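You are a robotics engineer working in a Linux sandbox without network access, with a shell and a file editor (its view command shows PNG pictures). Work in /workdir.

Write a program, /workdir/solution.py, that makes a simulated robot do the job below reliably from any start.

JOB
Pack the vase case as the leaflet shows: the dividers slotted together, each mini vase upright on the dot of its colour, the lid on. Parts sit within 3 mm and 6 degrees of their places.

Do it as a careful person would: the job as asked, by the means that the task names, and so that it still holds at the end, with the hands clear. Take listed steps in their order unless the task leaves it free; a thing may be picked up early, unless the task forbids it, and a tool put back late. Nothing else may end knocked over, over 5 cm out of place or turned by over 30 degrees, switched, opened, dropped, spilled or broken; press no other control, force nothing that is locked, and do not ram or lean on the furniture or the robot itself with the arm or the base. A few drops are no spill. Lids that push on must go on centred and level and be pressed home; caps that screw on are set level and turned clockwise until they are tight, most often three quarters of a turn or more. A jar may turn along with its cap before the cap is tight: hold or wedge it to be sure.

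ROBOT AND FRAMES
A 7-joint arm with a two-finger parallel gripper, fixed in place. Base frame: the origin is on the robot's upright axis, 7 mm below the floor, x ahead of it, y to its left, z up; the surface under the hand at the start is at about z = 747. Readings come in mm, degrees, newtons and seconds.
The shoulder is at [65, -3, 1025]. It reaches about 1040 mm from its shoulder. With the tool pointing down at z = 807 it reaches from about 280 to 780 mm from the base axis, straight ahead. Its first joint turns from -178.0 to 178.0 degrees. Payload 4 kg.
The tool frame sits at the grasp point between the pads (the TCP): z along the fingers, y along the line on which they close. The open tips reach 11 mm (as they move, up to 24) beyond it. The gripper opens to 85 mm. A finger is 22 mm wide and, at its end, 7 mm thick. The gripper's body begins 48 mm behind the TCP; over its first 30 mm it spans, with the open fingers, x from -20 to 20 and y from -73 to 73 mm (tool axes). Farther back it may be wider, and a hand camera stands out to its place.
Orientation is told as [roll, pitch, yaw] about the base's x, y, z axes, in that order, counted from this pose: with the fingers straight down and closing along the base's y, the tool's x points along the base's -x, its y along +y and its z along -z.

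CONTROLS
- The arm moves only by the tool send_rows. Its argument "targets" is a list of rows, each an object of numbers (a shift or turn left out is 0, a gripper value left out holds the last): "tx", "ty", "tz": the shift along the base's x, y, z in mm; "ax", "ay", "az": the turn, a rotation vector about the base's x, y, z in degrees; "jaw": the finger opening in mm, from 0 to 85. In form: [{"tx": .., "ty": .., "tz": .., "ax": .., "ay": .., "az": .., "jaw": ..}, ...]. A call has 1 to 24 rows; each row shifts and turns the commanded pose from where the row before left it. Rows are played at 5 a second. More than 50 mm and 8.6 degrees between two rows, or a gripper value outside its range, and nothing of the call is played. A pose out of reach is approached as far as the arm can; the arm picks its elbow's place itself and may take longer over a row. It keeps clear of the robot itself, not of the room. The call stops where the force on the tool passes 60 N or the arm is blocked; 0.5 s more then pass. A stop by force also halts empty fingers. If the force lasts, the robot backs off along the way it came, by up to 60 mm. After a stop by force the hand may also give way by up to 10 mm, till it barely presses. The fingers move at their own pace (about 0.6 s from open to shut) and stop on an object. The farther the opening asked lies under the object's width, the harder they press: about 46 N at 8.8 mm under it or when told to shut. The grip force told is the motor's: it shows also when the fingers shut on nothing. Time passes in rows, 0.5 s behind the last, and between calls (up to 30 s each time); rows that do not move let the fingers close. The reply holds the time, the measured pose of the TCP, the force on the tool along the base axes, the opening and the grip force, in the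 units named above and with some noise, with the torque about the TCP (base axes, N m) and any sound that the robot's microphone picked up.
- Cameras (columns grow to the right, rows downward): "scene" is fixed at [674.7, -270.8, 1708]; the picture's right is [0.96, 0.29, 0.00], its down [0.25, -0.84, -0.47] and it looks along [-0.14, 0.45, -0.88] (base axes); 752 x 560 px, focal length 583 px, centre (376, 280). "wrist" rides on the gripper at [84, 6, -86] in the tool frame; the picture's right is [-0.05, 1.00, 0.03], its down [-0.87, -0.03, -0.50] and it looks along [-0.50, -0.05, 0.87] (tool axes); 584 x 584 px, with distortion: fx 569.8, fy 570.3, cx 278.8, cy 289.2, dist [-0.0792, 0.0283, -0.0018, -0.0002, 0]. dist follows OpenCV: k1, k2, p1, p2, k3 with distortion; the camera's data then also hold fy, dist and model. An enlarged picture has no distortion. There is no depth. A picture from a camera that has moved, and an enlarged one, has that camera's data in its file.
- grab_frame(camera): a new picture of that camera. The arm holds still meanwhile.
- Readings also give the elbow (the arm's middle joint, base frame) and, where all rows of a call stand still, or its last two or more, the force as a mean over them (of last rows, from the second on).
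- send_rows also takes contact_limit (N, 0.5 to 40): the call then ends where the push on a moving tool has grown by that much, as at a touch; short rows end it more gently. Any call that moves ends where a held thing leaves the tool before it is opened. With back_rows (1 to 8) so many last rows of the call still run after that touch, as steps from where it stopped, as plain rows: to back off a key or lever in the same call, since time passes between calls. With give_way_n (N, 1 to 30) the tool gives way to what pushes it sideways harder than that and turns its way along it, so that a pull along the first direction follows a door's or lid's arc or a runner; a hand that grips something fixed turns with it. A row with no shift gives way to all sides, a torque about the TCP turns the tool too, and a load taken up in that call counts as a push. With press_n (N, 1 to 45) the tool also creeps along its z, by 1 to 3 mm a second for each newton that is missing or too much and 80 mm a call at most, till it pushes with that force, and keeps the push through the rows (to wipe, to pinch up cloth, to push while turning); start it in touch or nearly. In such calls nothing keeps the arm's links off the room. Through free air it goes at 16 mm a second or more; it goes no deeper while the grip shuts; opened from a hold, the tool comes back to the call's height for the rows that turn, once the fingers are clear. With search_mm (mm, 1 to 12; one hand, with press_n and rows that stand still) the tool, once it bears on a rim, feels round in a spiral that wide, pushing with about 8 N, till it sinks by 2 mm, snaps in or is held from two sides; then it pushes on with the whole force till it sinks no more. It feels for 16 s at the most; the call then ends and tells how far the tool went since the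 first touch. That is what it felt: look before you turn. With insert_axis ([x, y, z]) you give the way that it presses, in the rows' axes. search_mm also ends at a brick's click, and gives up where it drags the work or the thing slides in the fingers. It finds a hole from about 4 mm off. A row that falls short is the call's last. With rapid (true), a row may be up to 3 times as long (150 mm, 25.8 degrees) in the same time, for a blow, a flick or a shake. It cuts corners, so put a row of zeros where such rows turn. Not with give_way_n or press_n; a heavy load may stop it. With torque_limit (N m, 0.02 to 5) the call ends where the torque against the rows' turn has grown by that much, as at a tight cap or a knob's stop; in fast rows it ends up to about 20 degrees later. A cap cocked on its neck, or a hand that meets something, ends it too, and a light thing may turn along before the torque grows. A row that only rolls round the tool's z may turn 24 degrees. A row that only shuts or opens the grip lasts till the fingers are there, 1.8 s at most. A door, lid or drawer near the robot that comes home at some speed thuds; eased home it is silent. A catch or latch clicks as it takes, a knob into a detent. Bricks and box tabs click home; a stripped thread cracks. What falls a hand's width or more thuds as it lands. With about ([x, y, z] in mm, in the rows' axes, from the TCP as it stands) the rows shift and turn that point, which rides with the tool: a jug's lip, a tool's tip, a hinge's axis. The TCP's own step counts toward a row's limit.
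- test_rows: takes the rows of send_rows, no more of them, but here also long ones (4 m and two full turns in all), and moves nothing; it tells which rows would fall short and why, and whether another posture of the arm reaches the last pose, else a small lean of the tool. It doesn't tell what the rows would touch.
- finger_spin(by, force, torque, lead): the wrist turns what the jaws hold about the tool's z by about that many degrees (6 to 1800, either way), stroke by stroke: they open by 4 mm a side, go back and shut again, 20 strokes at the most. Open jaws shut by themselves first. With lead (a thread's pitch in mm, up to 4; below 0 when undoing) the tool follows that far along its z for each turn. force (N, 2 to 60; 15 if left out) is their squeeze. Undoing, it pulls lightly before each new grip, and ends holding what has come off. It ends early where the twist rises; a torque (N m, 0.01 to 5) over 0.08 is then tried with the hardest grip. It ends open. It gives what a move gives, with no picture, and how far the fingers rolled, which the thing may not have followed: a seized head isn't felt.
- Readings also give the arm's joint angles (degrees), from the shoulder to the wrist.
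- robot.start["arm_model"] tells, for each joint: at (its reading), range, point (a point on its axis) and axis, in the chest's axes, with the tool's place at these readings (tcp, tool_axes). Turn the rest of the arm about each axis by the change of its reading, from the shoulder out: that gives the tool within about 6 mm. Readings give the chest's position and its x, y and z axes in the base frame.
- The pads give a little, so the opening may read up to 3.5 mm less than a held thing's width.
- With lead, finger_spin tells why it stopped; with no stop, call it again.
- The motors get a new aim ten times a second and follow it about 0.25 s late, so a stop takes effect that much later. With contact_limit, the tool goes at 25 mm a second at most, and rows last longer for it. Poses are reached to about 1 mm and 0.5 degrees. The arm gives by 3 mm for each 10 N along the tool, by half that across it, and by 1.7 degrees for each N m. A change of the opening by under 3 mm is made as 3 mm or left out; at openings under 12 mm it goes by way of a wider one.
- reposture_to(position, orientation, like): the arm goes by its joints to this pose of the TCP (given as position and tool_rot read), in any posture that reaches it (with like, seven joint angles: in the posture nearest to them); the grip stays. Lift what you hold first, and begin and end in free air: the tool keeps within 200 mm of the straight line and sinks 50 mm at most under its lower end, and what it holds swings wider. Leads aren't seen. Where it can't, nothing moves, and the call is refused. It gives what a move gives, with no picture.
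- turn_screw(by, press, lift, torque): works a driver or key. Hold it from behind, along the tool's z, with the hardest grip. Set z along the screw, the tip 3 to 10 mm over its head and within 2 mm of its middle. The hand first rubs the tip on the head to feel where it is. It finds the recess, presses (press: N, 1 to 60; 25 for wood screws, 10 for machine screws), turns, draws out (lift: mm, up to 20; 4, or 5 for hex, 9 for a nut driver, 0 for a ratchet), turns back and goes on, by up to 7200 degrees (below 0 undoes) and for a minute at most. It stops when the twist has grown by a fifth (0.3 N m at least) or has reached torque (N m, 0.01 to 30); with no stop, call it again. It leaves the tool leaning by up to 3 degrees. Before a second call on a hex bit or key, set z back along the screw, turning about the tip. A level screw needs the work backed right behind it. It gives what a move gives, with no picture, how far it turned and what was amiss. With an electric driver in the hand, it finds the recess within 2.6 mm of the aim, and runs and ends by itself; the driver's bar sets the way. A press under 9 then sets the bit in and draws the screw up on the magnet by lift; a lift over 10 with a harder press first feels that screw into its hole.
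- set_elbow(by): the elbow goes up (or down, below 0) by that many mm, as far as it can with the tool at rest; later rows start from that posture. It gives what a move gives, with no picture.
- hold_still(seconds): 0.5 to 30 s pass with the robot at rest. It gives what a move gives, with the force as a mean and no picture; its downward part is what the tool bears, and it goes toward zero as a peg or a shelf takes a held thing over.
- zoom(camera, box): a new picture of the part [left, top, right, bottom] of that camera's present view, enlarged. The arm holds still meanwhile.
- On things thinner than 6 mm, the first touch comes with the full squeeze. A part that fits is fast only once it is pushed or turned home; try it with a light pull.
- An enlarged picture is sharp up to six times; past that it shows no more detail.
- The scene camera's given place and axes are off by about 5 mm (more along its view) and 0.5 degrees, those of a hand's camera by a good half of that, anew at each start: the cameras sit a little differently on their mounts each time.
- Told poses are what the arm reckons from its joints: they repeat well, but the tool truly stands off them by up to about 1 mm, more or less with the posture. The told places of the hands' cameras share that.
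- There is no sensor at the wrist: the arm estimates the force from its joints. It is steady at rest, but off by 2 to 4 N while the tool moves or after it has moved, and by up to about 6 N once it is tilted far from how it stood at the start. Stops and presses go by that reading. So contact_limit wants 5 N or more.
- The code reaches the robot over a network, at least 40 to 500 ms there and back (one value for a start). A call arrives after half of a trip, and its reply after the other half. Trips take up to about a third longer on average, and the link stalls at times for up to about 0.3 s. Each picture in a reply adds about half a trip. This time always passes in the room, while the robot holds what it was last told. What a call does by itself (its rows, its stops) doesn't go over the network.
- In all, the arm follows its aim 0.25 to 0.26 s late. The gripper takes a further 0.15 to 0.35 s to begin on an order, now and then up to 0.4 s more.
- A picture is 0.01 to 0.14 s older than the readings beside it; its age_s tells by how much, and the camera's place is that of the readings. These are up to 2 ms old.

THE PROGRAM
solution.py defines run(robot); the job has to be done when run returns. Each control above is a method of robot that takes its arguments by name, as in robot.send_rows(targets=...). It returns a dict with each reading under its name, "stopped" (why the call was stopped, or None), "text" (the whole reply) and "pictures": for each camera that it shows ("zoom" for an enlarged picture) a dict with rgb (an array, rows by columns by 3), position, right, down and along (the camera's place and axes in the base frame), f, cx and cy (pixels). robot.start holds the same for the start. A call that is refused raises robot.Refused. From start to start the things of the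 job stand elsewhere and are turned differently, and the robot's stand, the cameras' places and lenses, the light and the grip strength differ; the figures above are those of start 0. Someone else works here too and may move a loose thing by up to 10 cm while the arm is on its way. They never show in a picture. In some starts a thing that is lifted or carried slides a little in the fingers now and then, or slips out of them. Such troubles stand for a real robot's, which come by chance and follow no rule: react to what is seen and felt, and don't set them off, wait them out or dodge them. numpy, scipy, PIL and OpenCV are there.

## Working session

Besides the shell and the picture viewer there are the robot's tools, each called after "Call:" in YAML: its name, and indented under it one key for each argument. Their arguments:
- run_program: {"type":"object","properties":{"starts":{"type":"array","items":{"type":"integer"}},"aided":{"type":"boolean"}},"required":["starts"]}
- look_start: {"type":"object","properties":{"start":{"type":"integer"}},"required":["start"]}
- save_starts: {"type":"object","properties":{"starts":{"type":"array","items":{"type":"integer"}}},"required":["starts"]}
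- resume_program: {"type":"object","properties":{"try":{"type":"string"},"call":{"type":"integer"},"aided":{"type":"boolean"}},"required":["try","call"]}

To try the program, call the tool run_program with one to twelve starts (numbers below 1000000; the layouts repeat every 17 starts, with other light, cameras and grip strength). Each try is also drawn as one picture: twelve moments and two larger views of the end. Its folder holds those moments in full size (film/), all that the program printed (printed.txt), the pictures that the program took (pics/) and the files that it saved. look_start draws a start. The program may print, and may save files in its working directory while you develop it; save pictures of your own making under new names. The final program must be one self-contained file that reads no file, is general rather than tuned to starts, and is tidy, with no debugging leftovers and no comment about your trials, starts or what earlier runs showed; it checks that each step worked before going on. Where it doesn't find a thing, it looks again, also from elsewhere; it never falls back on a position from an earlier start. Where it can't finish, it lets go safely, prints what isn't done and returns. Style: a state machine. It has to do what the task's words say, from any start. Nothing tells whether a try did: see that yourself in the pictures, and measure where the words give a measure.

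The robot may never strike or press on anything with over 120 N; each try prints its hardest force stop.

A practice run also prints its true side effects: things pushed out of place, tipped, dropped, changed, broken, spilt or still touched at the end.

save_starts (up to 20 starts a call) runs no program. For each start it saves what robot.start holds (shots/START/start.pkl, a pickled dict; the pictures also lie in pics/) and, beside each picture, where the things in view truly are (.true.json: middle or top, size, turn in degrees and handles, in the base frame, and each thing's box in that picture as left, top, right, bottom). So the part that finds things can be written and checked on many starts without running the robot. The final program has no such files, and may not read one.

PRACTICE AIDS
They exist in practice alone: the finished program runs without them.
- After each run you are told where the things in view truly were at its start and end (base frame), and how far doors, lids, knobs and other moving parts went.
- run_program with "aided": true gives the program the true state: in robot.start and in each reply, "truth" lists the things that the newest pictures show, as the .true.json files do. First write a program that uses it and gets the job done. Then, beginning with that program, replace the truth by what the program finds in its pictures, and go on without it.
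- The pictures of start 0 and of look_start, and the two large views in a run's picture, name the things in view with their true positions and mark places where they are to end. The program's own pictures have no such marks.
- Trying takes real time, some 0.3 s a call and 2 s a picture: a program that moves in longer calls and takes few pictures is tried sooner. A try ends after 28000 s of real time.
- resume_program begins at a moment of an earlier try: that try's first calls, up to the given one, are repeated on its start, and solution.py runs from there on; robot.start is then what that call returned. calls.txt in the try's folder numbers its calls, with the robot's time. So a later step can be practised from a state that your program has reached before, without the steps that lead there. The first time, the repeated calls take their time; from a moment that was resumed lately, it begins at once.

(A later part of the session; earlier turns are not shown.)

```bash
cd /workdir; cat src/e_parts.py
```

```text
# ------------------------------------------------------------------- parts


@dataclass
class Grasp:
    tool: np.ndarray  # the tool in the frame of the held part
    width: float  # of the part between the pads
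    opened: float  # the jaw on the way to the part
    shut: float
    cost: float
    bank: float = 0.0  # how far the closing fingers tip the part about its x
    sink: float = 0.0  # how much deeper the fingers go, to bear on the ground
    bears: float = math.inf  # a gripper stronger than this has to close lightly

    @property
    def loose(self):
        return self.width + 6

    def at(self, pose):
        """The tool pose for taking a part that has this pose."""
        hinge = Z * (5 if abs(self.bank) < 10 else 0)
        return pose @ shift(hinge) @ turn(X * self.bank) @ shift(-hinge) @ self.tool


def pinch(point, roll, pitch, depth, width):
    """The tool pose whose fingertips reach `depth` past a point of a part."""
    return shift(point) @ turn(Z * roll) @ turn(Y * pitch) @ DOWN @ shift(Z * (depth - fingertip(width)))


class Part:
    """A thing of the job. Its frame is at the middle of its foot, z up."""
    needed, needed_in_space = 0.7, 0.62  # support at which a sighting counts, in one view and in several
    good_sides, best_slant = (), 18
    freedom = FLAT_ON_BOARD
    restarts = box((0, -5, 5), (0, -5, 5), (0,))
    play = np.array([4, 1, 4, 3, 12, 12.0])  # how it can shift in the fingers, along the tool's axes
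    slides = box((0, -4, 4, -8, 8), (0,), (0, 5))
    ups = ((Z, 5),)  # its directions that may point up at rest, and within how many degrees they seem to
    squashes = (0,)  # shares of its width by which it may give in the grip
    seat_play = FLAT_ON_BOARD  # how it can shift in its seat
    hover = 0.0  # height over its seat from which it is aimed
    entered = 3.5  # height over its seat below which it is past all edges
    slack = (1, 1, 1)  # how far to rub it along x and y and about z
    tolerance = 2.2  # how far beside its seat it may be let go
    press = 0.0  # force with which it is pushed home

    def __init__(self, name, shape, seat=None):
        self.name, self.shape, self.seat = name, shape, seat
        self.any_light = self.seated_shape = shape
        self.pose = None  # where it was seen last
        self.origin = None  # where it was picked up last
        self.missing = True
        self.packed = False

    def standing(self, point, yaw):
        return self.shape.resting(turn(Z * yaw), point)

    def best_side(self, bearing):
        """The side from which it shows best, counted from the far side."""
        return min((wrap(heading(self.pose[:3, 0]) + side - bearing) for side in self.good_sides), key=abs, default=0)

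    def refit(self, view, world):
        """Fits the part near its pose, from several starts so as not to settle on a neighbouring edge."""
        blockers = world.blockers(self)
        return world.settled(view, self, best_of(fit([view], self.shape, self.pose @ shift(step), self.freedom, 3.5, blockers)
                                                 for step in self.restarts))

    def tumbled(self, views, world, mark, point, attitudes):
        """Sightings of the part with its mark at a point, in any of these attitudes."""
        guesses = [shift(point) @ attitude @ shift(-mark) for attitude in attitudes]
        return recognise(views, self.shape, guesses, ANYHOW, 11, world.blockers(self), tries=12)

    def refit_held(self, view, tool, in_hand, blockers):
        """Fits the part in the fingers, where it may have slid and may be squashed."""
        shapes = [self.shape.squashed(in_hand[1, :3], share) for share in self.squashes]
        slid = best_of(fit([view], shapes[0], tool @ shift(slide) @ in_hand, self.play, 2.4, blockers, tool)
                       for slide in self.slides)
        guess = shift(self.shape.centre(slid.pose) - self.shape.centre(tool @ in_hand)) @ tool @ in_hand
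        return best_of([slid, *(fit([view], shape, guess, self.play, 2.4, blockers, tool) for shape in shapes[1:])])

    def stopovers(self, world):
        """Lists of poses in which it may be put down to be taken anew, the better kind first."""
        yaws = range(0, 360 // len(self.shape.symmetries), 30)
        return [[self.standing(place, yaw) for place in world.free_places(self) for yaw in yaws]]

    def distrust(self, grasp, penalty):
        """Raises the cost of all grasps that put the fingers where this one does."""
        for other in self.grasps:
            if gap(other.tool, grasp.tool)[0] < 1 and abs(other.tool[:3, 1] @ grasp.tool[:3, 1]) > 0.99:
                other.cost += penalty

    def rubbing(self):
        """Small shifts and turns that cover all ways in which it may be off its seat."""
        time = np.linspace(0, 2 * math.pi, 48)
        steps = np.zeros((len(time), 6))
        steps[:, [0, 1, 5]] = np.sin(time[:, None] * [2, 5, 3]) * self.slack
        return steps


class Case(Part):
    needed = 0.55

    def __init__(self, scale):
        super().__init__("case", case_shape(scale))
        self.colours = None  # of the dots, in the order of CELLS

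    def sightings(self, view, world):
        """Any two neighbouring dots, or packed vases, suggest where the case is."""
        scale = self.shape.scale
        marks = np.vstack([spots(view, colour, world.mark_height(colour), 16, 3) for colour in VASE_ORDER])
        marks = marks[world.on_table(marks)] * [1, 1, 0] + Z * world.level
        cells = CELLS * [scale, scale, 0]
        options = []
        for (a, b), (c, d) in itertools.product(itertools.combinations(marks, 2), itertools.combinations(cells, 2)):
            if norm(c - d) < 1.1 * CELL * scale and abs(norm(a - b) - norm(c - d)) < 8:
                guess = shift((a + b) / 2) @ turn(Z * (heading(b - a) - heading(d - c))) @ shift(-(c + d) / 2)
                apart = norm(apply(guess, cells)[:, None] - marks, axis=2).min(axis=1)
                options.append((np.minimum(apart, 15).sum(), guess))
        guesses = [self.by_colours(view, guess, world)
                   for misfit, guess in sorted(options, key=lambda option: option[0])[:16] if misfit < 58]
        return recognise([view], self.shape, guesses, ABOUT_LEVEL, 9)

    def by_colours(self, view, pose, world):
        """The pose, turned the way round in which the colours match."""
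        if self.colours is None:
            return pose
        columns = [VASE_ORDER.index(colour) for colour in self.colours]
        return max((pose @ twin for twin in self.shape.symmetries),
                   key=lambda twin: self.colour_table(view, twin, world)[range(len(CELLS)), columns].sum())

    def fill(self, vases):
        self.shape = self.seated_shape = case_shape(self.shape.scale, [inverse(self.pose) @ vase.pose for vase in vases])

    def colour_table(self, view, pose, world):
        """How much each cell (rows) shows each colour (columns)."""
        ring = at_height(rectangle(6, 6), 0)
        table = np.zeros((len(CELLS), len(VASE_ORDER)))
        for column, colour in enumerate(VASE_ORDER):
            middles = apply(pose, CELLS * self.shape.scale) * [1, 1, 0] + Z * world.mark_height(colour)
            table[:, column] = sample(view.paint(colour), view.project(middles[:, None] + ring)[0]).mean(axis=1)
        return table ** 2


class Divider(Part):
    needed, needed_in_space = 0.62, 0.82
    good_sides, best_slant = (-120, -90, -60, 60, 90, 120), 25
    play = np.array([0.01, 0.5, 0.01, 0.1, 0.01, 0.2])
    slides = [0 * X]
    ups = ((Z, 2), (Y, 10), (-Y, 10))
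    seat_play = np.array([0.2, 5, 0.1, 0.1, 0.1, 50])
    hover = RIM - FLOOR + 8
    entered = 9.0
    slack = (0.8, 1, 0.8)
    press = 8.0

    def __init__(self, name, scale, seat, crosswise):
        self.half = (SHORT_HALF if crosswise else LONG_HALF) * scale
        self.crosswise = crosswise
        slots = (0,) if crosswise else (-CELL / 2, CELL / 2)
        shape, self.any_light, seated = divider_shapes(scale, self.half / scale, slots, slots_up=not crosswise)
        super().__init__(name, shape, seat)
        self.seated_shape = seated

    def sightings(self, view, world):
        """Each straight white edge may be the top or the foot of a divider."""
        height = DIVIDER_HEIGHT * self.shape.scale
        guesses = []
        for pixels in view.white_lines():
            for z in (0, height):
                a, b = view.on_level(pixels, world.level + z) - Z * z
                if 25 < norm(b - a) < 2 * self.half + 10 and world.on_table(np.array([a, b])).all():
                    inward = unit(b - a) * (self.half - 2)
                    guesses += [self.standing(middle, heading(b - a)) for middle in (a + inward, b - inward)]
        seen = recognise([view], self.shape, guesses, FLAT_ON_BOARD, 4, tries=10)
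        return [sighting for sighting in seen if self.ends_show(view, sighting.pose)]

    def sightings_in_space(self, views, world, near):
        """Any free edge on which the views agree may be a long side of the divider, however it lies."""
        ends = np.vstack([space_lines(*pair) for pair in itertools.combinations(views, 2)])
        ends = ends[(abs(ends - near - Z * 30) < [250, 250, 62]).all(axis=(1, 2))]
        worth = (sum(on_lines(view, ends) for view in views) - 2.5) * np.sqrt(norm(ends[:, 1] - ends[:, 0], axis=1))
        edges = []
        for a, b in ends[np.argsort(-worth)[:(worth > 0).sum()]]:
            new = all(norm(apply(inverse(edge), [a, b])[:, 1:], axis=1).max() > 3 for edge in edges)
            if new and norm(b - a) < 2 * self.half + 5 and world.clearance((a + b)[None] / 2, self) > 0.7:
                edges.append(shift((a + b) / 2) @ turn(Z * heading(b - a)) @ turn(Y * (angle_between(unit(b - a), Z) - 90)))

        def best(guesses, tries):
            free = [guess for guess in guesses if world.clearance(self.shape.centre(guess)[None], self) > -1]
            return recognise(views, self.any_light, free, ANYHOW, 3.8, world.blockers(self), tries)

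        rough = best([edge @ turn(X * roll) for edge in edges[:25] for roll in range(0, 360, 15)], tries=10)
        flip = shift(2 * self.shape.middle) @ turn(X * 180)
        changes = [shift(X * x) @ way_up for x in np.arange(-self.half, self.half, 4) for way_up in (np.eye(4), flip)]
        return [seen for sighting in rough for seen in best([sighting.pose @ change for change in changes], tries=2)]

    def ends_show(self, view, pose):
        """Whether the white stops at both ends, so that this is no piece of something longer."""
        top = DIVIDER_HEIGHT * self.shape.scale - 2
        points = apply(pose, [[(side * (self.half + x), 0, top) for x in (-8, -5, 5, 8)] for side in (-1, 1)])
        colours = sample(view.rgb, view.project(points)[0])
        change = norm(colours[:, :2].mean(axis=1) - colours[:, 2:].mean(axis=1), axis=1)
        return view.shows(points.reshape(-1, 3)).all() and change.min() > 0.15

    def grasps(self):
        """By the faces, with one tip in the camera's view and the fingers clear of the crossings; or by the edges."""
        top = DIVIDER_HEIGHT * self.shape.scale
        offsets = (25, 33, 18) if self.crosswise else (12, 45, 58)
        slants = [(0, bank) for bank in (*np.arange(-7.5, 8, 1.5), -16, 16, -24, 24)]
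        slants += itertools.product((-15, 15, -30, 30), (0, -7, 7))
        grasps = []
        for twin in self.shape.symmetries:
            for x, (pitch, bank) in itertools.product(offsets, slants):
                cost = abs(x - offsets[0]) + 12 * abs(bank) + 4 * abs(pitch)
                grasps.append(Grasp(twin @ pinch((-x, 0, top), 0, pitch, 15, 2), 2, max(13, 1.5 * abs(bank)), 0, cost, bank))
            for x, pitch in itertools.product((12, -12, 38, -38), (0, -15, 15)):
                tool = twin @ shift((-x, 0, top / 2)) @ turn(X * 90) @ pinch(Z * 0.2 * abs(pitch), 0, pitch, 0, top)
                grasps += [Grasp(tool @ turn(Z * roll), top, top + 7, top - 4.5, abs(x) + 20 * abs(pitch), sink=3.5)
                           for roll in (0, 180)]
        return grasps

    def stopovers(self, world):
        """Held by its edges, it is laid across a corner of the lid, where the fingers can get at its faces."""
        lid, scale = world.parts[-1], self.shape.scale
        flat = turn(Z * 90) @ turn(X * 90) @ shift(-self.shape.middle)
        poses = [lid.pose @ shift(corner * scale) @ turn(Z * (heading(np.sign(corner)) + askew)) @ flat
                 for corner in at_height(rectangle(*(LID_HALF - 11)), LID_TOP + 1) for askew in (0, -25, 25) if not lid.missing]
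        return super().stopovers(world) + [[pose for pose in poses if world.clearance(apply(pose, self.shape.skin), self, lid) > 5]]

    def tip(self, in_hand):
        """The lower corner of the end that the camera sees, in the tool frame."""
        return max(apply(in_hand, [(side * self.half, 0, 2) for side in (-1, 1)]), key=lambda corner: corner[0])

    def slide(self, view, tool, in_hand, colour):
        """How far it has slid lengthwise, read from where its tip ends in front of a dot of that colour."""
        slides = np.arange(-12, 12, 0.2)
        points = self.tip(in_hand) + box(slides, (-4.5, 0, 4.5), (0,)).reshape(-1, 3, 3)
        left, middle, right = sample(view.paint(colour), view.project(apply(tool, points))[0]).T
        covered = 0.55 * np.minimum(left, right) - middle
        return slides[np.argmax(np.cumsum(covered) - 0.05 * abs(slides))]


class Vase(Part):
    freedom = ANY_WAY
    restarts = [0 * X, 4 * X, -4 * X, 4 * Y, -4 * Y]
    squashes = (0.045, 0, 0.015, 0.03, 0.06, 0.075)
    hover = VASE_HEIGHT + 8
    tolerance = 1.6

    def __init__(self, colour, scale, seat):
        super().__init__(f"{colour} vase", vase_shape(scale, colour), seat)
        self.colour = colour

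    def sightings(self, view, world):
        seen = []
        for spot in spots(view, self.colour, world.level + 27, 24, 5):
            if not world.on_table(spot):
                continue
            foot = spot * [1, 1, 0] + Z * world.grounds(self, spot)[0]
            seen += recognise([view], self.shape, [self.standing(foot, yaw) for yaw in (0, 30, 60)], ANY_WAY, 12)
            if max(sighting.support for sighting in seen) < 0.85:
                attitudes = [turn(Z * yaw) @ turn(Y * lean) @ turn(Z * roll) for yaw in range(0, 360, 30)
                             for lean in (20, 90) for roll in (-21, 21)]
                attitudes += [turn(Z * yaw) @ turn(Y * 180) for yaw in (0, 30, 60)]
                guesses = [self.shape.resting(attitude, foot) for attitude in attitudes]
                seen += recognise([view], self.shape, guesses, ANY_WAY, 10, tries=10)
        return sorted(seen, key=lambda sighting: -sighting.merit)

    def sightings_in_space(self, views, world, near):
        attitudes = [turn(Z * yaw) @ turn(Y * lean) @ turn(Z * roll) for lean in range(0, 181, 30)
                     for yaw in range(0, 360, 30 if lean % 180 else 360) for roll in (0, 30, 60)]
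        return self.tumbled(views, world, self.shape.middle, lump(views, self.colour, near, 24), attitudes)

    def stopovers(self, world):
        attitudes = [turn(Z * yaw) @ turn(Y * 92) @ turn(Z * roll) for yaw in range(0, 360, 30) for roll in (-21, 21)]
        lying = [self.shape.resting(attitude, place) for place in world.free_places(self) for attitude in attitudes]
        return super().stopovers(world) + [lying]

    def grasps(self):
        """Across two corners, which leaves room in a full case; lightly, for the vase is paper."""
        scale = self.shape.scale
        grasps = []
        for roll in np.arange(0, 360, 22.5):
            if roll % 90 == 0:
                continue
            by_corners = roll % 90 == 45
            width = (43 if by_corners else 40.5) * scale
            for pitch in (0, 15, 25, 35, 45, 60, 70, 90, 105, 120, 135):
                height = np.interp(pitch, (0, 15, 45, 60), (DIVIDER_HEIGHT * scale + 12, 38, 33, 28))
                for side, (room, depth) in itertools.product({-pitch, pitch}, ((17, 9), (10, 9), (10, 4))):
                    cost = pitch + 30 * (not by_corners) + (17 - room) * 3 + (9 - depth) * 16
                    tool = pinch(Z * height, roll, side, depth, width)
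                    grasps.append(Grasp(tool, width, width + room, width - 5.2, cost, bears=65))
        return grasps


class Lid(Part):
    needed, needed_in_space = 0.45, 0.45
    good_sides, best_slant = (-130, -50, 50, 130), 35
    play = np.array([3, 0.5, 0.3, 0.1, 2, 0.1])
    hover = FLOOR + VASE_HEIGHT - LEDGE + 8
    entered = 5.0
    slack = (1.2, 1, 0.7)
    press = 15.0

    def __init__(self, scale, seat):
        super().__init__("lid", lid_shape(scale), seat)

    def sightings(self, view, world):
        seen = []
        for spot in spots(view, "handle", world.level + 55, 12, 6):
            if world.on_table(spot):
                guesses = [self.standing(spot - Z * 55, yaw) for yaw in range(0, 180, 9)]
                seen += recognise([view], self.shape, guesses, FLAT_ON_BOARD, 9, tries=2)
        return sorted(seen, key=lambda sighting: -sighting.merit)

    def sightings_in_space(self, views, world, near):
        tilts = [0 * X, *(axis * angle for axis in (X, Y) for angle in (-30, -15, 15, 30))]
        attitudes = [turn(Z * yaw) @ turn(tilt) for yaw in range(0, 180, 9) for tilt in tilts]
        handle = Z * (LID_TOP + HANDLE_TOP) / 2 * self.shape.scale
        return self.tumbled(views, world, handle, lump(views, "handle", near + Z * 35, 12), attitudes)

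    def grasps(self):
        scale = self.shape.scale
        tips = Z * (LID_TOP * scale + 3)
        return [Grasp(pinch(tips, roll, 0, 0, width * scale), width * scale, width + 16, width * scale - 8, width)
                for roll, width in ((0, 17.3), (180, 17.3), (90, 30.3), (270, 30.3))]
```

```bash
cd /workdir; cat src/f_world.py src/g_plan.py
```

```text
# ------------------------------------------------------------------- world

MAP_STEP = 5.0
ARM_RANGE = 1100.0
SEAT_DISTANCE, SEAT_ANGLE = 2.6, 5.3  # what the job allows, less the error of measuring


def blueness(view, points):
    """How much bluer than red the view shows the points; NaN for those outside it."""
    pixels = view.project(points)[0]
    red, green, blue = sample(view.rgb, pixels).transpose(2, 0, 1)
    return np.where(view.frames(pixels), np.log((blue + 0.04) / (red + 0.04)), np.nan)


class World:
    """What is known about the board and the things on it."""

    def __init__(self, level):
        self.level = level  # height of the board's top
        self.board, self.board_half, self.fixed = shift(Z * level), BOARD_SIZE / 2, []
        self.case = Case(1.0)
        self.parts = []
        self.held = None
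        axis = np.arange(-ARM_RANGE, ARM_RANGE, MAP_STEP)
        self.grid = np.stack(np.meshgrid(axis, axis, level), axis=-1)[:, :, 0]
        self.bare = np.zeros(self.grid.shape[:2], bool)

    def find_board(self, views):
        """The board is the blue patch of its size; its y axis points away from the robot."""
        self.grid[..., 2] = self.level
        blue = np.fmax.reduce([blueness(view, self.grid) for view in views])
        in_range = norm(self.grid[..., :2], axis=-1) < ARM_RANGE
        options = []
        for threshold in np.arange(-0.2, 0.9, 0.05):
            patches, count = ndimage.label(ndimage.binary_opening((blue > threshold) & in_range, iterations=2))
            if count:
                patch = patches == np.bincount(patches.ravel())[1:].argmax() + 1
                middle, size, yaw = cv2.minAreaRect(self.grid[patch][:, :2].astype(np.float32))
                misfit = abs(np.sort(size)[::-1] - BOARD_SIZE * self.case.shape.scale).sum()
                pose = shift([*middle, self.level]) @ turn(Z * (yaw + 90 * (size[0] < size[1])))
                options.append((misfit, misfit - 0.02 * patch.sum(), pose, patch))
        options = [option for option in options if option[0] < 120]
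        if not options:
            return False
        _, _, pose, self.bare = min(options, key=lambda option: option[1])
        self.board = pose @ turn(Z * 180 * (pose[:3, 1] @ place_of(pose) < 0))
        self.board_half = BOARD_SIZE * self.case.shape.scale / 2
        self.fixed = self.furniture()
        return True

    def unpack_kit(self, view, pose, scale):
        """Lists the parts in the leaflet's order, with their seats in the case."""
        self.level = self.board[2, 3] = pose[2, 3]
        self.case = Case(scale)
        self.case.pose, self.case.missing = pose, False
        table = self.case.colour_table(view, pose, self)
        self.case.colours = [VASE_ORDER[column] for column in linear_sum_assignment(-table)[1]]
        floor = shift(Z * FLOOR * scale)
        self.parts = [Divider("long divider", scale, floor, crosswise=False)]
        self.parts += [Divider(f"{which} short divider", scale, floor @ shift(X * x * scale) @ turn(Z * 90), crosswise=True)
                       for which, x in (("first", -CELL / 2), ("second", CELL / 2))]
        self.parts += [Vase(colour, scale, shift(CELLS[self.case.colours.index(colour)] * scale)) for colour in VASE_ORDER]
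        self.parts += [Lid(scale, shift(Z * LEDGE * scale))]

    def on_table(self, points):
        return (abs(apply(inverse(self.board), points)[..., :2]) < self.board_half + [220, 100]).all(axis=-1)

    def in_case(self, point):
        if not self.parts:
            return False
        return (abs(apply(inverse(self.case.pose), point)[:2]) < INSIDE * self.case.shape.scale).all()

    def grounds(self, part, point):
        """The heights at which a part may stand at this point, the likelier first."""
        if part is not self.case and self.in_case(point):
            return [self.case.pose[2, 3] + FLOOR * self.case.shape.scale]
        beyond = (abs(apply(inverse(self.board), point)[:2]) - self.board_half).max()
        return [z for z, there in ((self.level, beyond < 10), (self.level - BOARD_THICKNESS, beyond > -10)) if there]

    def mark_height(self, colour):
        """The height at which a cell shows its colour: that of its dot, or of its vase."""
        packed = any(part.packed and part.name.startswith(colour) for part in self.parts)
        return self.level + FLOOR + 42 * packed

    def seat_of(self, part):
        return self.case.pose @ part.seat

    def things(self, *but):
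        return [part for part in [self.case, *self.parts] if not part.missing and part not in (*but, self.held)]

    def blockers(self, part):
        return [(solid, other.pose) for other in self.things(part) for solid in other.shape.opaque]

    def put(self, part, pose):
        """Notes where a part is; what is packed goes with the case."""
        if part is self.case:
            for other in self.parts:
                if other.packed:
                    other.pose = pose @ inverse(part.pose) @ other.pose
        part.pose, part.missing = pose, False

    def settled(self, view, part, sighting):
        """A part that seems to stand upright on the ground is fitted as doing so."""
        for level in self.grounds(part, place_of(sighting.pose)):
            if lean_of(sighting.pose) < 5 and abs(sighting.pose[2, 3] - level) < 4.5:
                foot = view.on_level(view.project(place_of(sighting.pose))[0], level)
                guess = part.standing(foot, heading(sighting.pose[:3, 0]))
                upright = fit([view], part.shape, guess, FLAT_ON_BOARD, 3, self.blockers(part))
                if upright.support > sighting.support - 0.08:
                    return upright
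        return sighting

    def taken(self, part, pose):
        """Whether another thing is known to be where this sighting puts the part."""
        inner = apply(pose, part.shape.middle + 0.8 * (part.shape.corners - part.shape.middle))
        for other in self.things(part):
            local = apply(inverse(other.pose), inner)
            if np.mean(np.min([solid.distance(local) for solid in other.shape.solids], axis=0) < 1.5) > 0.5:
                return True
        return False

    def discover(self, view, part):
        """Searches a whole view for a part. Returns whether it is there."""
        for sighting in part.sightings(view, self):
            if sighting.support < part.needed - 0.25:
                continue
            before = part.pose, part.missing
            self.put(part, sighting.pose)
            sighting = part.refit(view, self) if self.parts else sighting
            if sighting.support > part.needed and sighting.shown > 0.45 and not self.taken(part, sighting.pose):
                self.put(part, sighting.pose)
                return True
            self.put(part, before[0])
            part.missing = before[1]
        return False

    def discover_in_space(self, views, part, near):
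        """Searches views of one place from several sides for a part in any attitude. Returns whether it is there."""
        sightings = part.sightings_in_space(views, self, near)
        if part.pose is not None:
            sightings.append(fit(views, part.any_light, part.pose, ANYHOW, 4, self.blockers(part)))
        for sighting in sorted(sightings, key=lambda sighting: -sighting.merit - 8 * sighting.pose[2, 2]):
            if sighting.support > part.needed_in_space and sighting.shown > 0.3 and not self.taken(part, sighting.pose):
                part.shape = part.any_light
                self.put(part, self.grounded(part, sighting.pose))
                return True
        return False

    def grounded(self, part, pose):
        """The pose, set flat on the ground if it nearly is."""
        centre = part.shape.centre(pose)
        for (up, doubt), level in itertools.product(part.ups, self.grounds(part, centre)):
            tilt = swing(pose[:3, :3] @ up, Z)
            resting = part.shape.resting(turn(tilt) @ attitude_of(pose), centre * [1, 1, 0] + Z * level)
            if norm(tilt) < doubt and norm(part.shape.centre(resting) - centre) < 2.5:
                return resting
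        return pose

    def locate(self, view, part, least_shown=0.4):
        """Finds a part in a view, where it was or elsewhere. Returns whether it is there."""
        if part.pose is not None:
            sighting = part.refit(view, self)
            unmoved = not part.missing and max(gap(sighting.pose, part.pose)) < 2
            if sighting.support > part.needed + (-0.05 if unmoved else 0.1) and sighting.shown > least_shown:
                self.put(part, sighting.pose)
                return True
        return self.discover(view, part)

    def sits_right(self, view, part):
        """Whether the view shows a part in its seat."""
        seat, blockers = part.shape.twin_near(self.seat_of(part), part.pose), self.blockers(part)
        seated = best_of(fit([view], part.seated_shape, seat, part.seat_play, span, blockers, axes=seat) for span in (3, 8))
        if seated.support < part.needed - 0.1:
            return False
        free = fit([view], part.seated_shape, seated.pose, part.seat_play + [0, 0, 4, 0, 1, 0], 3, blockers, axes=seat)
        self.put(part, free.pose if free.pose[2, 3] > seat[2, 3] + SEAT_DISTANCE else seated.pose)
        distance, angle = gap(seat, part.pose)
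        return distance < SEAT_DISTANCE and angle < SEAT_ANGLE

    def review(self, view, but=None):
        """Notices loose things that are no longer where they were."""
        for part in self.things(but):
            if not part.packed and view.shows(apply(part.pose, part.shape.corners)).mean() > 0.8:
                sighting = part.refit(view, self)
                if sighting.shown > 0.7 and sighting.support < part.needed - 0.2:
                    part.missing = not self.discover(view, part)

    def furniture(self):
        """Board, table, and the slope that the leaflet may fill behind the board."""
        x, y = self.board_half
        slope = [(side * 900, y + back, z) for side in (-1, 1) for back, z in ((5, -9), (200, 265), (400, 265), (400, -9))]
        return [Solid(box((-x, x), (-y, y), (-100, 0))), Solid(slope),
                Solid(box((-x - 400, x + 400), (-y - 90, y + 600), (-100, -BOARD_THICKNESS)))]

    def clearance(self, points, *but):
        """How near the points come to the furniture or to a thing."""
        local = apply(inverse(self.board), points)
        nearest = min((solid.distance(local).min() for solid in self.fixed), default=local[:, 2].min())
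        for part in self.things(*but):
            near = points[norm(points - part.shape.centre(part.pose), axis=1) < part.shape.radius + max(nearest, 0)]
            if len(near):
                local = apply(inverse(part.pose), near)
                nearest = min(nearest, *(solid.distance(local).min() for solid in part.shape.solids))
        return nearest

    def free_places(self, part, count=3):
        """Roomy places on the bare board, at an easy reach, where a part can be put down."""
        room = ndimage.distance_transform_edt(ndimage.binary_closing(self.bare)) * MAP_STEP
        points, room = self.grid[room > 35], room[room > 35] + 25
        for other in self.things(part):
            local = apply(inverse(other.pose), points + Z * 3)
            room = np.min([room, *(solid.distance(local) for solid in other.shape.solids)], axis=0)
        worth = np.minimum(room, 110) - 0.5 * np.maximum(abs(norm(points[:, :2], axis=1) - 590) - 70, 0)
        places = []
        for point in points[room > part.shape.radius][np.argsort(-worth[room > part.shape.radius])]:
            if len(places) < count and all(norm(point - place) > 70 for place in places):
                places.append(point * [1, 1, 0] + Z * self.level)
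        return places


def calibrate(shots, case):
    """Solves for the wrist camera's offset on its mount, the case's pose and the kit's scale.

    `shots` are (view, sighting) pairs of the empty case from several sides.
    Also returns the worst view's error in mm.
    """
    lines = []
    for view, sighting in shots:
        on_dots = sighting.match.hits(sighting.pose) & (sighting.match.owners == 0)
        twin = inverse(case.shape.twin_near(sighting.pose, case.pose)) @ sighting.pose
        lines.append((view.told, apply(twin, sighting.match.points[on_dots]) / case.shape.scale,
                      sighting.match.planes[on_dots] @ view.pose[:3, :3]))

    def unpack(x):
        return displacement(x[:6]), case.pose @ displacement(x[6:12]), 1 + x[12] / 100

    def misses(x):
        correction, pose, scale = unpack(x)
        return [(apply(inverse(told @ correction) @ pose, points * scale) * planes).sum(axis=1)
                for told, points, planes in lines]

    doubt = np.array([8, 8, 8, 1, 1, 1, 100, 100, 100, 0.3, 0.3, 100, 10])
    x = least_squares(lambda x: np.concatenate([*misses(x), x / doubt]), np.zeros(13), loss="soft_l1", f_scale=0.5).x
    return *unpack(x), max(math.sqrt(np.mean(miss ** 2)) for miss in misses(x))


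# ---------------------------------------------------------------- planning

STANDOFF = 50.0  # length of the straight approach to a part
TRAVEL_HEIGHT = 78.0  # of the lowest point of hand and load, over the board
GOOD_ENOUGH = 10.0  # a strain so low that it is not worth looking for less


@functools.lru_cache(maxsize=None)
def hand_points(opening):
    spacings = [3, 6, 10] * 2 + [16] * 5
    return np.vstack([solid.skin(spacing) for solid, spacing in zip(hand_solids(opening), spacings)])


def ranked(options):
    """The possible ones of some (cost, thing) pairs, the cheapest first."""
    return sorted((option for option in options if option[0] < math.inf), key=lambda option: option[0])


def cheapest(options, surcharge):
    """The (cost, thing) pair, of ranked ones, that is about the cheapest with its surcharge."""
    best = math.inf, None
    for cost, thing in options:
        if cost + GOOD_ENOUGH < best[0]:
            best = min(best, (cost + surcharge(thing), thing), key=lambda option: option[0])
    return best


@dataclass
class Plan:
    grasp: Grasp
    goal: np.ndarray  # where the part is to go
    final: bool  # whether that is its seat, or a place at which to take it anew


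class Planner:
    """Chooses grasps, viewpoints and routes that the arm reaches without touching anything."""

    def __init__(self, arm, world):
        self.arm, self.world = arm, world

    def room(self, pose, opening, *but):
        return self.world.clearance(apply(pose, hand_points(round(opening))), *but)

    def strain(self, pose, opening, part, least_room=0.8):
        """What it costs to work on a part at a tool pose; infinite where the arm cannot."""
        lean = angle_between(pose[:3, 2], -Z)
        way = [pose @ shift(-Z * share * STANDOFF) for share in (0, 0.3, 1)]
        if lean > 80 or not all(map(self.arm.reaches, way)):
            return math.inf
        room = math.inf
        for step in way:
            room = min(room, self.room(step, opening, part))
            if room < least_room:
                return math.inf
        *_, roll, wrist, twist = abs(self.arm.posture(pose))
        awkward = 0.05 * twist + max(twist - 120, 0) + 3 * max(roll - 95, 0) + 5 * max(24 - wrist, 0)
        stretched = not self.arm.reaches(shift(Z * 50) @ way[-1])
        return 60 / np.clip(room, 0.5, 8) + awkward + 0.02 * lean ** 2 + 25 * stretched

    def taking(self, part, grasp, pose):
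        return self.strain(grasp.at(pose), grasp.opened, part)

    def leaving(self, part, grasp, pose):
        return self.strain(pose @ grasp.tool, grasp.loose, part)

    def choose(self, part):
        """The best way to take a part to its seat or, failing that, nearer to it."""
        return self.deliver(part, ranked((grasp.cost + self.taking(part, grasp, part.pose), grasp) for grasp in part.grasps))

    def deliver(self, part, holds):
        """The best plan for any of these (cost, grasp) pairs. Stopovers are priced back from the seat."""
        places = [(0, self.world.seat_of(part))]
        for stage, stopovers in enumerate([*part.stopovers(self.world), []]):
            goals = [(cost, pose @ twin) for cost, pose in places for twin in part.shape.symmetries]
            _, pair = cheapest(ranked((a + b, (grasp, goal)) for a, grasp in holds for b, goal in goals),
                               lambda pair: self.leaving(part, *pair))
            if pair:
                return Plan(*pair, final=stage == 0)
            onward = ranked((grasp.cost + cheapest(goals, lambda goal: self.leaving(part, grasp, goal))[0], grasp)
                            for grasp in part.grasps if holds and stopovers)
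            places = ranked((cheapest(onward, lambda grasp: self.taking(part, grasp, pose))[0], pose) for pose in stopovers)
        raise Trouble(f"the hand has no room to move the {part.name}")

    def viewpoint(self, mount, target, distance, side, slant):
        """The tool pose nearest to one that shows the target from that side and slant."""
        bearing = heading(target - self.arm.shoulder)
        changes = itertools.product((0, 60, 120), range(-160, 181, 20), range(-70, 31, 10))
        for farther, around, over in sorted(changes, key=lambda c: 0.4 * c[0] + 0.3 * abs(c[1]) + abs(c[2])):
            pose = (shift(target) @ turn(Z * (bearing + side + around)) @ turn(Y * (slant + over)) @ turn(Z * 90)
                    @ DOWN @ shift(-Z * (distance + farther)) @ turn(X * -7) @ inverse(mount))
            if self.arm.reaches(pose) and self.room(pose, WIDE_OPEN) > 30:
                return pose
        raise Trouble("there is no viewpoint in reach")

    def route(self, goal, points):
        """Corners of a way up, across and down that keeps the points of hand and load clear."""
        start = self.arm.aim
        for height in self.world.level + TRAVEL_HEIGHT + np.arange(0, 250, 25):
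            up, over = (self.arm.drawn_in(shift(Z * max(height - apply(pose, points)[:, 2].min(), 0)) @ pose)
                        for pose in (start, goal))
            if all(self.world.clearance(apply(pose, points)) > 12 for pose in self.arm.line(up, over, 30)):
                return [up, up, over, over, goal]
        raise Trouble("there is no free way")
```

```bash
cd /workdir; cat src/h_packer.py
```

```text
# ----------------------------------------------------------- state machine

MAX_SETBACKS = 10  # for each part, and for the survey
# Where the camera aims beside the case, and from what distance, side and slant.
CALIBRATION_VIEWS = (((0, 0, 0), 220, -110, 25), ((0, 0, 0), 300, -50, 40), ((90, 0, 0), 330, 0, 20),
                     ((-90, 0, 0), 330, 0, 20), ((0, 0, 0), 200, 0, 0), ((0, 90, 0), 330, 0, 20),
                     ((0, -90, 0), 330, 0, 20), ((0, 0, 0), 215, 50, 38), ((0, 0, 0), 220, 110, 20))
STUDY_VIEWS = ((-90, 25), (0, 35), (90, 25), (0, 0))  # side and slant


class State(Enum):
    SURVEY = auto()
    CALIBRATE = auto()
    CHOOSE = auto()
    FIND = auto()
    GRASP = auto()
    CARRY = auto()
    SEAT = auto()
    RELEASE = auto()
    CHECK = auto()
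    RECOVER = auto()
    GIVE_UP = auto()
    DONE = auto()


class Packer:
    """Each state is a method of its name that returns the next state, or raises Trouble."""

    def __init__(self, robot):
        self.robot = robot
        self.arm = Arm(robot)
        self.world = World(TABLE_HEIGHT + BOARD_THICKNESS)
        self.planner = Planner(self.arm, self.world)
        self.mount = inverse(self.arm.pose) @ View(robot.start["pictures"]["wrist"]).told
        self.correction = np.eye(4)
        self.overview = []
        self.part, self.plan = None, None
        self.studied = False  # whether the part's pose is known from several sides
        self.in_hand = None  # the held part in the tool frame
        self.setbacks = collections.Counter()

    def run(self):
        state = State.SURVEY
        while state is not State.DONE:
            if self.setbacks[self.part] >= MAX_SETBACKS:
                state = State.GIVE_UP
            try:
                state = getattr(self, state.name.lower())()
            except (Trouble, self.robot.Refused) as trouble:
                print(f"{state.name}: {trouble}")
                self.setbacks[self.part] += 1
                state = State.RECOVER

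    # Moving and looking

    def travel(self, goal):
        points = hand_points(round(self.arm.jaw))
        if self.world.held:
            points = np.vstack([points, apply(self.in_hand, self.part.shape.skin)])
        nearby = max(gap(self.arm.aim, goal)) < 12
        self.arm.move(*([goal] if nearby else self.planner.route(goal, points)), stride=25 if self.world.held else 45)

    def look(self):
        view = View(self.robot.grab_frame(camera="wrist")["pictures"]["wrist"], self.correction)
        self.arm.pose = view.told @ inverse(self.mount)
        view.hand = [(solid, self.arm.pose) for solid in hand_solids(self.arm.opening)[:6]]
        if self.world.held:
            self.watch_load(view)
        return view

    def look_at(self, target, distance, side, slant):
        self.travel(self.planner.viewpoint(self.mount, target, distance, side, slant))
        return self.look()

    def watch_load(self, view):
        """Measures how the part sits in the fingers."""
        part, tool = self.part, self.arm.pose
        sighting = part.refit_held(view, tool, self.in_hand, self.world.blockers(part))
        if sighting.support > part.needed - 0.15:
            self.in_hand = inverse(tool) @ sighting.pose
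        part.pose = tool @ self.in_hand
        view.hand += [(solid, part.pose) for solid in part.shape.opaque]

    def stations(self):
        return [apply(self.world.board, X * share * self.world.board_half[0]) for share in (-0.8, 0, 0.8)]

    def sweep(self, side=0):
        """Overlapping views of the whole board and its surroundings."""
        return (self.look_at(station, 500, side, 10) for station in self.stations())

    def search(self, part):
        """Looks for a part where it was, around there, and then everywhere, from changing sides."""
        for side in (0, 70, -70):
            nearby = [] if part.pose is None else [place_of(part.pose) * [1, 1, 0] + Z * self.world.level]
            for view in itertools.chain((self.look_at(spot, 400, side, 20) for spot in nearby), self.sweep(side)):
                self.world.review(view, but=part)
                if self.world.locate(view, part):
                    return
        part.missing = True
        raise Trouble(f"the {part.name} is not to be seen")

    def take_stock(self, views, but=None):
        """Finds all loose things; the dividers last, for the lid's edges resemble them."""
        loose = [part for part in self.world.parts if not part.packed and part is not but]
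        for part in sorted(loose, key=lambda part: isinstance(part, Divider)):
            any(self.world.locate(view, part) for view in views)

    def inspect(self, part, around=0):
        """Takes a close look at a part, after searching for it if need be."""
        for change in (around, around + 60):
            if part.missing:
                self.search(part)
            target = part.shape.centre(part.pose)
            side = part.best_side(heading(target - self.arm.shoulder)) + change
            view = self.look_at(target, 190 + 1.4 * part.shape.radius, side, part.best_slant)
            self.world.review(view, but=part)
            if self.world.locate(view, part):
                return view
            part.missing = True
        raise Trouble(f"the {part.name} is not clear to see")

    def study(self, part, places):
        """Looks at each place from all round, for a part that may have fallen. Returns whether it was found."""
        for place in places:
            near = place * [1, 1, 0] + Z * (self.world.level + 20)
            views = [self.look_at(near, 230 + part.shape.radius + 60 * (len(places) > 1), *wish) for wish in STUDY_VIEWS]
            self.world.review(views[-1], but=part)
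            if self.world.discover_in_space(views, part, near):
                return True
        return False

    # States

    def survey(self):
        """Finds the board, looking around for it if need be, and the case on the board."""
        views = []
        for bearing in (0, 35, 70, -35, -70, None):
            views.append(View(self.robot.grab_frame(camera="scene")["pictures"]["scene"]))
            if self.world.find_board(views):
                break
            if bearing is None:
                raise Trouble("the board is not to be seen")
            views.append(self.look_at(apply(turn(Z * bearing), [600, 0, TABLE_HEIGHT]), 550, 0, 10))
        self.overview = list(self.sweep(side=30 * (self.setbacks[None] % 3)))
        if not any(self.world.discover(view, self.world.case) for view in self.overview):
            raise Trouble("the case is not to be seen")
        return State.CALIBRATE

    def calibrate(self):
        """Views the case from all round, to learn its size and height and how the camera sits."""
        world, shots = self.world, []
        for beside, *wish in CALIBRATION_VIEWS:
            view = self.look_at(place_of(world.case.pose) + beside, *wish)
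            for rough in world.case.sightings(view, world)[:1]:
                sighting = fit([view], world.case.shape, rough.pose, UNSURE, 3)
                if sighting.support > world.case.needed:
                    shots.append((view, sighting))
        if len(shots) < 6:
            raise Trouble("the case is not clear to see")
        correction, pose, scale, error = calibrate(shots, world.case)
        if error > 0.8:
            raise Trouble("the views of the case do not agree")
        self.correction = correction
        for view in [*self.overview, shots[0][0]]:
            view.pose = view.told @ correction
        world.unpack_kit(shots[0][0], pose, scale)
        world.find_board(self.overview)
        self.take_stock(self.overview)
        return State.CHOOSE

    def choose(self):
        self.part = next((part for part in self.world.parts if not part.packed), None)
        return State.FIND if self.part else State.DONE

    def find(self):
        """Looks at the next part; after a setback from all round, and after repeated ones at everything."""
        part, setbacks = self.part, self.setbacks[self.part]
        places = [part.shape.centre(part.pose)] if setbacks and part.pose is not None else []
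        if setbacks % 3 == 2:
            self.inspect(self.world.case)
            self.take_stock(list(self.sweep()), but=part)
            places += self.stations()
        self.studied = self.study(part, places)
        if not self.studied:
            self.inspect(part)
        self.arm.raise_elbow()
        return State.GRASP

    def grasp(self):
        arm, world, part = self.arm, self.world, self.part
        self.plan = self.planner.choose(part)
        grasp, planned = self.plan.grasp, part.pose
        arm.jaw = grasp.opened
        self.travel(grasp.at(planned) @ shift(-Z * STANDOFF))
        if self.studied:
            world.review(self.look())
        else:
            part.missing = not world.locate(self.look(), part, least_shown=0.25)
        if part.missing or max(gap(part.pose, planned)) > 8:
            part.distrust(grasp, 10)
            raise Trouble(f"the {part.name} is no longer where it was")
        tool = grasp.at(part.pose)
        arm.move(tool @ shift(-Z * (STANDOFF - 5)))
        if arm.feel(tool, stride=3) and gap(arm.pose, tool)[0] > 2:
            part.distrust(grasp, 100)
            raise Trouble(f"the fingers met something on their way to the {part.name}")
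        if grasp.sink:
            arm.play(arm.line(arm.aim, tool @ shift(Z * grasp.sink), 1))
        if arm.strength > grasp.bears:
            arm.close_lightly(grasp.width)
        else:
            arm.set_jaw(grasp.shut)
        if not arm.holds(grasp.width):
            part.distrust(grasp, 30)
            raise Trouble(f"the fingers missed the {part.name}")
        world.held, self.in_hand = part, inverse(grasp.tool)
        part.origin = tool @ self.in_hand
        arm.move(shift(Z * 20) @ arm.aim, stride=5)
        return State.CARRY

    def goal(self):
        """The tool pose that puts the held part where it is to go."""
        if self.plan.final:
            self.plan.goal = self.part.shape.twin_near(self.world.seat_of(self.part), self.plan.goal)
        return self.plan.goal @ inverse(self.in_hand)

    def height(self):
        """How far the held part is above its goal."""
        return (self.arm.pose @ self.in_hand)[2, 3] - self.plan.goal[2, 3]

    def sight_goal(self, view):
        """Finds the case in the view. Returns how far aside and askew the held part is."""
        case = self.world.case
        if self.plan.final and not self.world.locate(view, case, least_shown=0.1):
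            case.missing = True
            raise Trouble("the case is no longer where it was")
        self.goal()
        offset = place_of(self.part.pose) - place_of(self.plan.goal)
        return norm(offset[:2]), gap(self.part.pose, self.plan.goal)[1]

    def gauge_divider(self):
        """Holds the divider's tip in front of a dot, where it shows clearly, to see whether it has slid."""
        case, part = self.world.case, self.part
        for _ in range(3):
            tool = shift(Z * part.hover) @ self.goal()
            eye, tip = place_of(tool @ self.mount @ self.correction), apply(tool, part.tip(self.in_hand))
            dots = apply(case.pose, CELLS * case.shape.scale)
            ways = dots - (eye + (tip - eye) * (dots[0, 2] - eye[2]) / (tip[2] - eye[2]))
            nearest, before = norm(ways, axis=1).argmin(), case.pose
            self.travel(shift(ways[nearest]) @ tool)
            view = self.look()
            self.sight_goal(view)
            if max(gap(case.pose, before)) < 3:
                slide = part.slide(view, self.arm.pose, self.in_hand, case.colours[nearest])
                self.in_hand = shift(X * slide) @ self.in_hand
                if abs(slide) < 4:
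                    return
        raise Trouble(f"the {part.name} does not keep still in the fingers")

    def carry(self):
        """Brings the part over its goal, and looks until part and case are in line."""
        part = self.part
        if self.world.case.missing:
            self.inspect(self.world.case)
        for _ in range(5):
            grasp = replace(self.plan.grasp, tool=inverse(self.in_hand))
            if not self.workable():
                self.plan = self.planner.deliver(part, [(0, grasp)])
            if isinstance(part, Divider) and self.plan.final:
                self.gauge_divider()
            self.travel(shift(Z * part.hover) @ self.goal())
            if max(self.sight_goal(self.look())) < 3 and self.workable():
                return State.SEAT
        raise Trouble(f"the {part.name} does not come to rest over its place")

    def workable(self):
        """Whether the hand has room at the goal, the way the part now sits in it."""
        return self.planner.strain(self.goal(), self.plan.grasp.width, self.part, least_room=-1) < math.inf

    def seat(self):
        """Lowers the part. Where it lands on an edge, it is rubbed till it drops in."""
        arm, part = self.arm, self.part
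        for _ in range(3):
            goal = self.goal()
            arm.move(shift(Z * min(self.height() + 2, part.hover - 4)) @ goal, stride=2)
            arm.feel(shift(-Z) @ goal, stride=1.5)
            if self.height() > part.entered:
                self.rub(1 + 0.3 * min(self.setbacks[part], 6))
                arm.feel(shift(-Z) @ goal, stride=1.5)
            if self.height() > part.entered:
                raise Trouble(f"the {part.name} does not go down")
            aside, askew = self.sight_goal(self.look())
            if aside < part.tolerance and askew < 3.5:
                if part.press and self.plan.final:
                    arm.feel(shift(-Z * 8) @ arm.aim, limit=part.press, stride=0.7)
                return State.RELEASE
        raise Trouble(f"the {part.name} does not line up with its place")

    def rub(self, width):
        touching = shift(Z * (self.height() - 1.2)) @ self.plan.goal
        self.arm.play([touching @ displacement(width * step) @ inverse(self.in_hand) for step in self.part.rubbing()])

    def release(self):
        arm, part = self.arm, self.part
        part.pose, self.world.held = arm.pose @ self.in_hand, None
        arm.play([shift(Z * (arm.pose[2, 3] - arm.aim[2, 3] - 0.3)) @ arm.aim])
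        arm.set_jaw(self.plan.grasp.loose)
        arm.move(arm.aim @ shift(-Z * STANDOFF), stride=8)
        self.setbacks[part] += not self.plan.final
        return State.CHECK if self.plan.final else State.FIND

    def check(self):
        """Looks over the part and the packed ones of its kind; those in doubt from two more sides."""
        world = self.world
        self.part.packed = True
        doubtful = [part for part in world.parts if part.packed and isinstance(part, type(self.part))]
        for around in (0, 70, -70):
            if doubtful:
                view = self.inspect(world.case, around)
                doubtful = [part for part in doubtful if not world.sits_right(view, part)]
        for part in doubtful:
            part.packed = False
        world.case.fill([part for part in world.parts if part.packed and isinstance(part, Vase)])
        if doubtful:
            raise Trouble(f"the {doubtful[0].name} does not sit right")
        return State.CHOOSE

    def recover(self):
        """Backs off, with the part if it is still in the fingers."""
        arm, world, part = self.arm, self.world, self.part
        arm.set_jaw(arm.jaw)
        dropped = world.held and not arm.holds(self.plan.grasp.width)
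        if dropped:
            part.pose, part.missing, world.held = arm.pose @ self.in_hand, True, None
        if self.plan and not world.held:
            arm.set_jaw(max(arm.jaw, self.plan.grasp.loose))
        arm.move(arm.drawn_in(shift(Z * 30) @ arm.aim if world.held else arm.aim @ shift(-Z * 30)), stride=8)
        if world.held:
            return State.CARRY
        if dropped and world.in_case(place_of(part.pose)):
            return State.CHECK
        return State.CHOOSE if world.parts else State.SURVEY

    def give_up(self):
        """Puts back what is in the fingers, and tells what is not done."""
        with contextlib.suppress(Trouble, self.robot.Refused):
            if self.recover() is State.CARRY:
                tool = self.part.origin @ inverse(self.in_hand)
                self.travel(shift(Z * STANDOFF) @ tool)
                self.arm.feel(tool, stride=2)
                self.release()
        print("Not done:", ", ".join(part.name for part in self.world.parts if not part.packed) or "everything")
        return State.DONE


def run(robot):
    Packer(robot).run()
```

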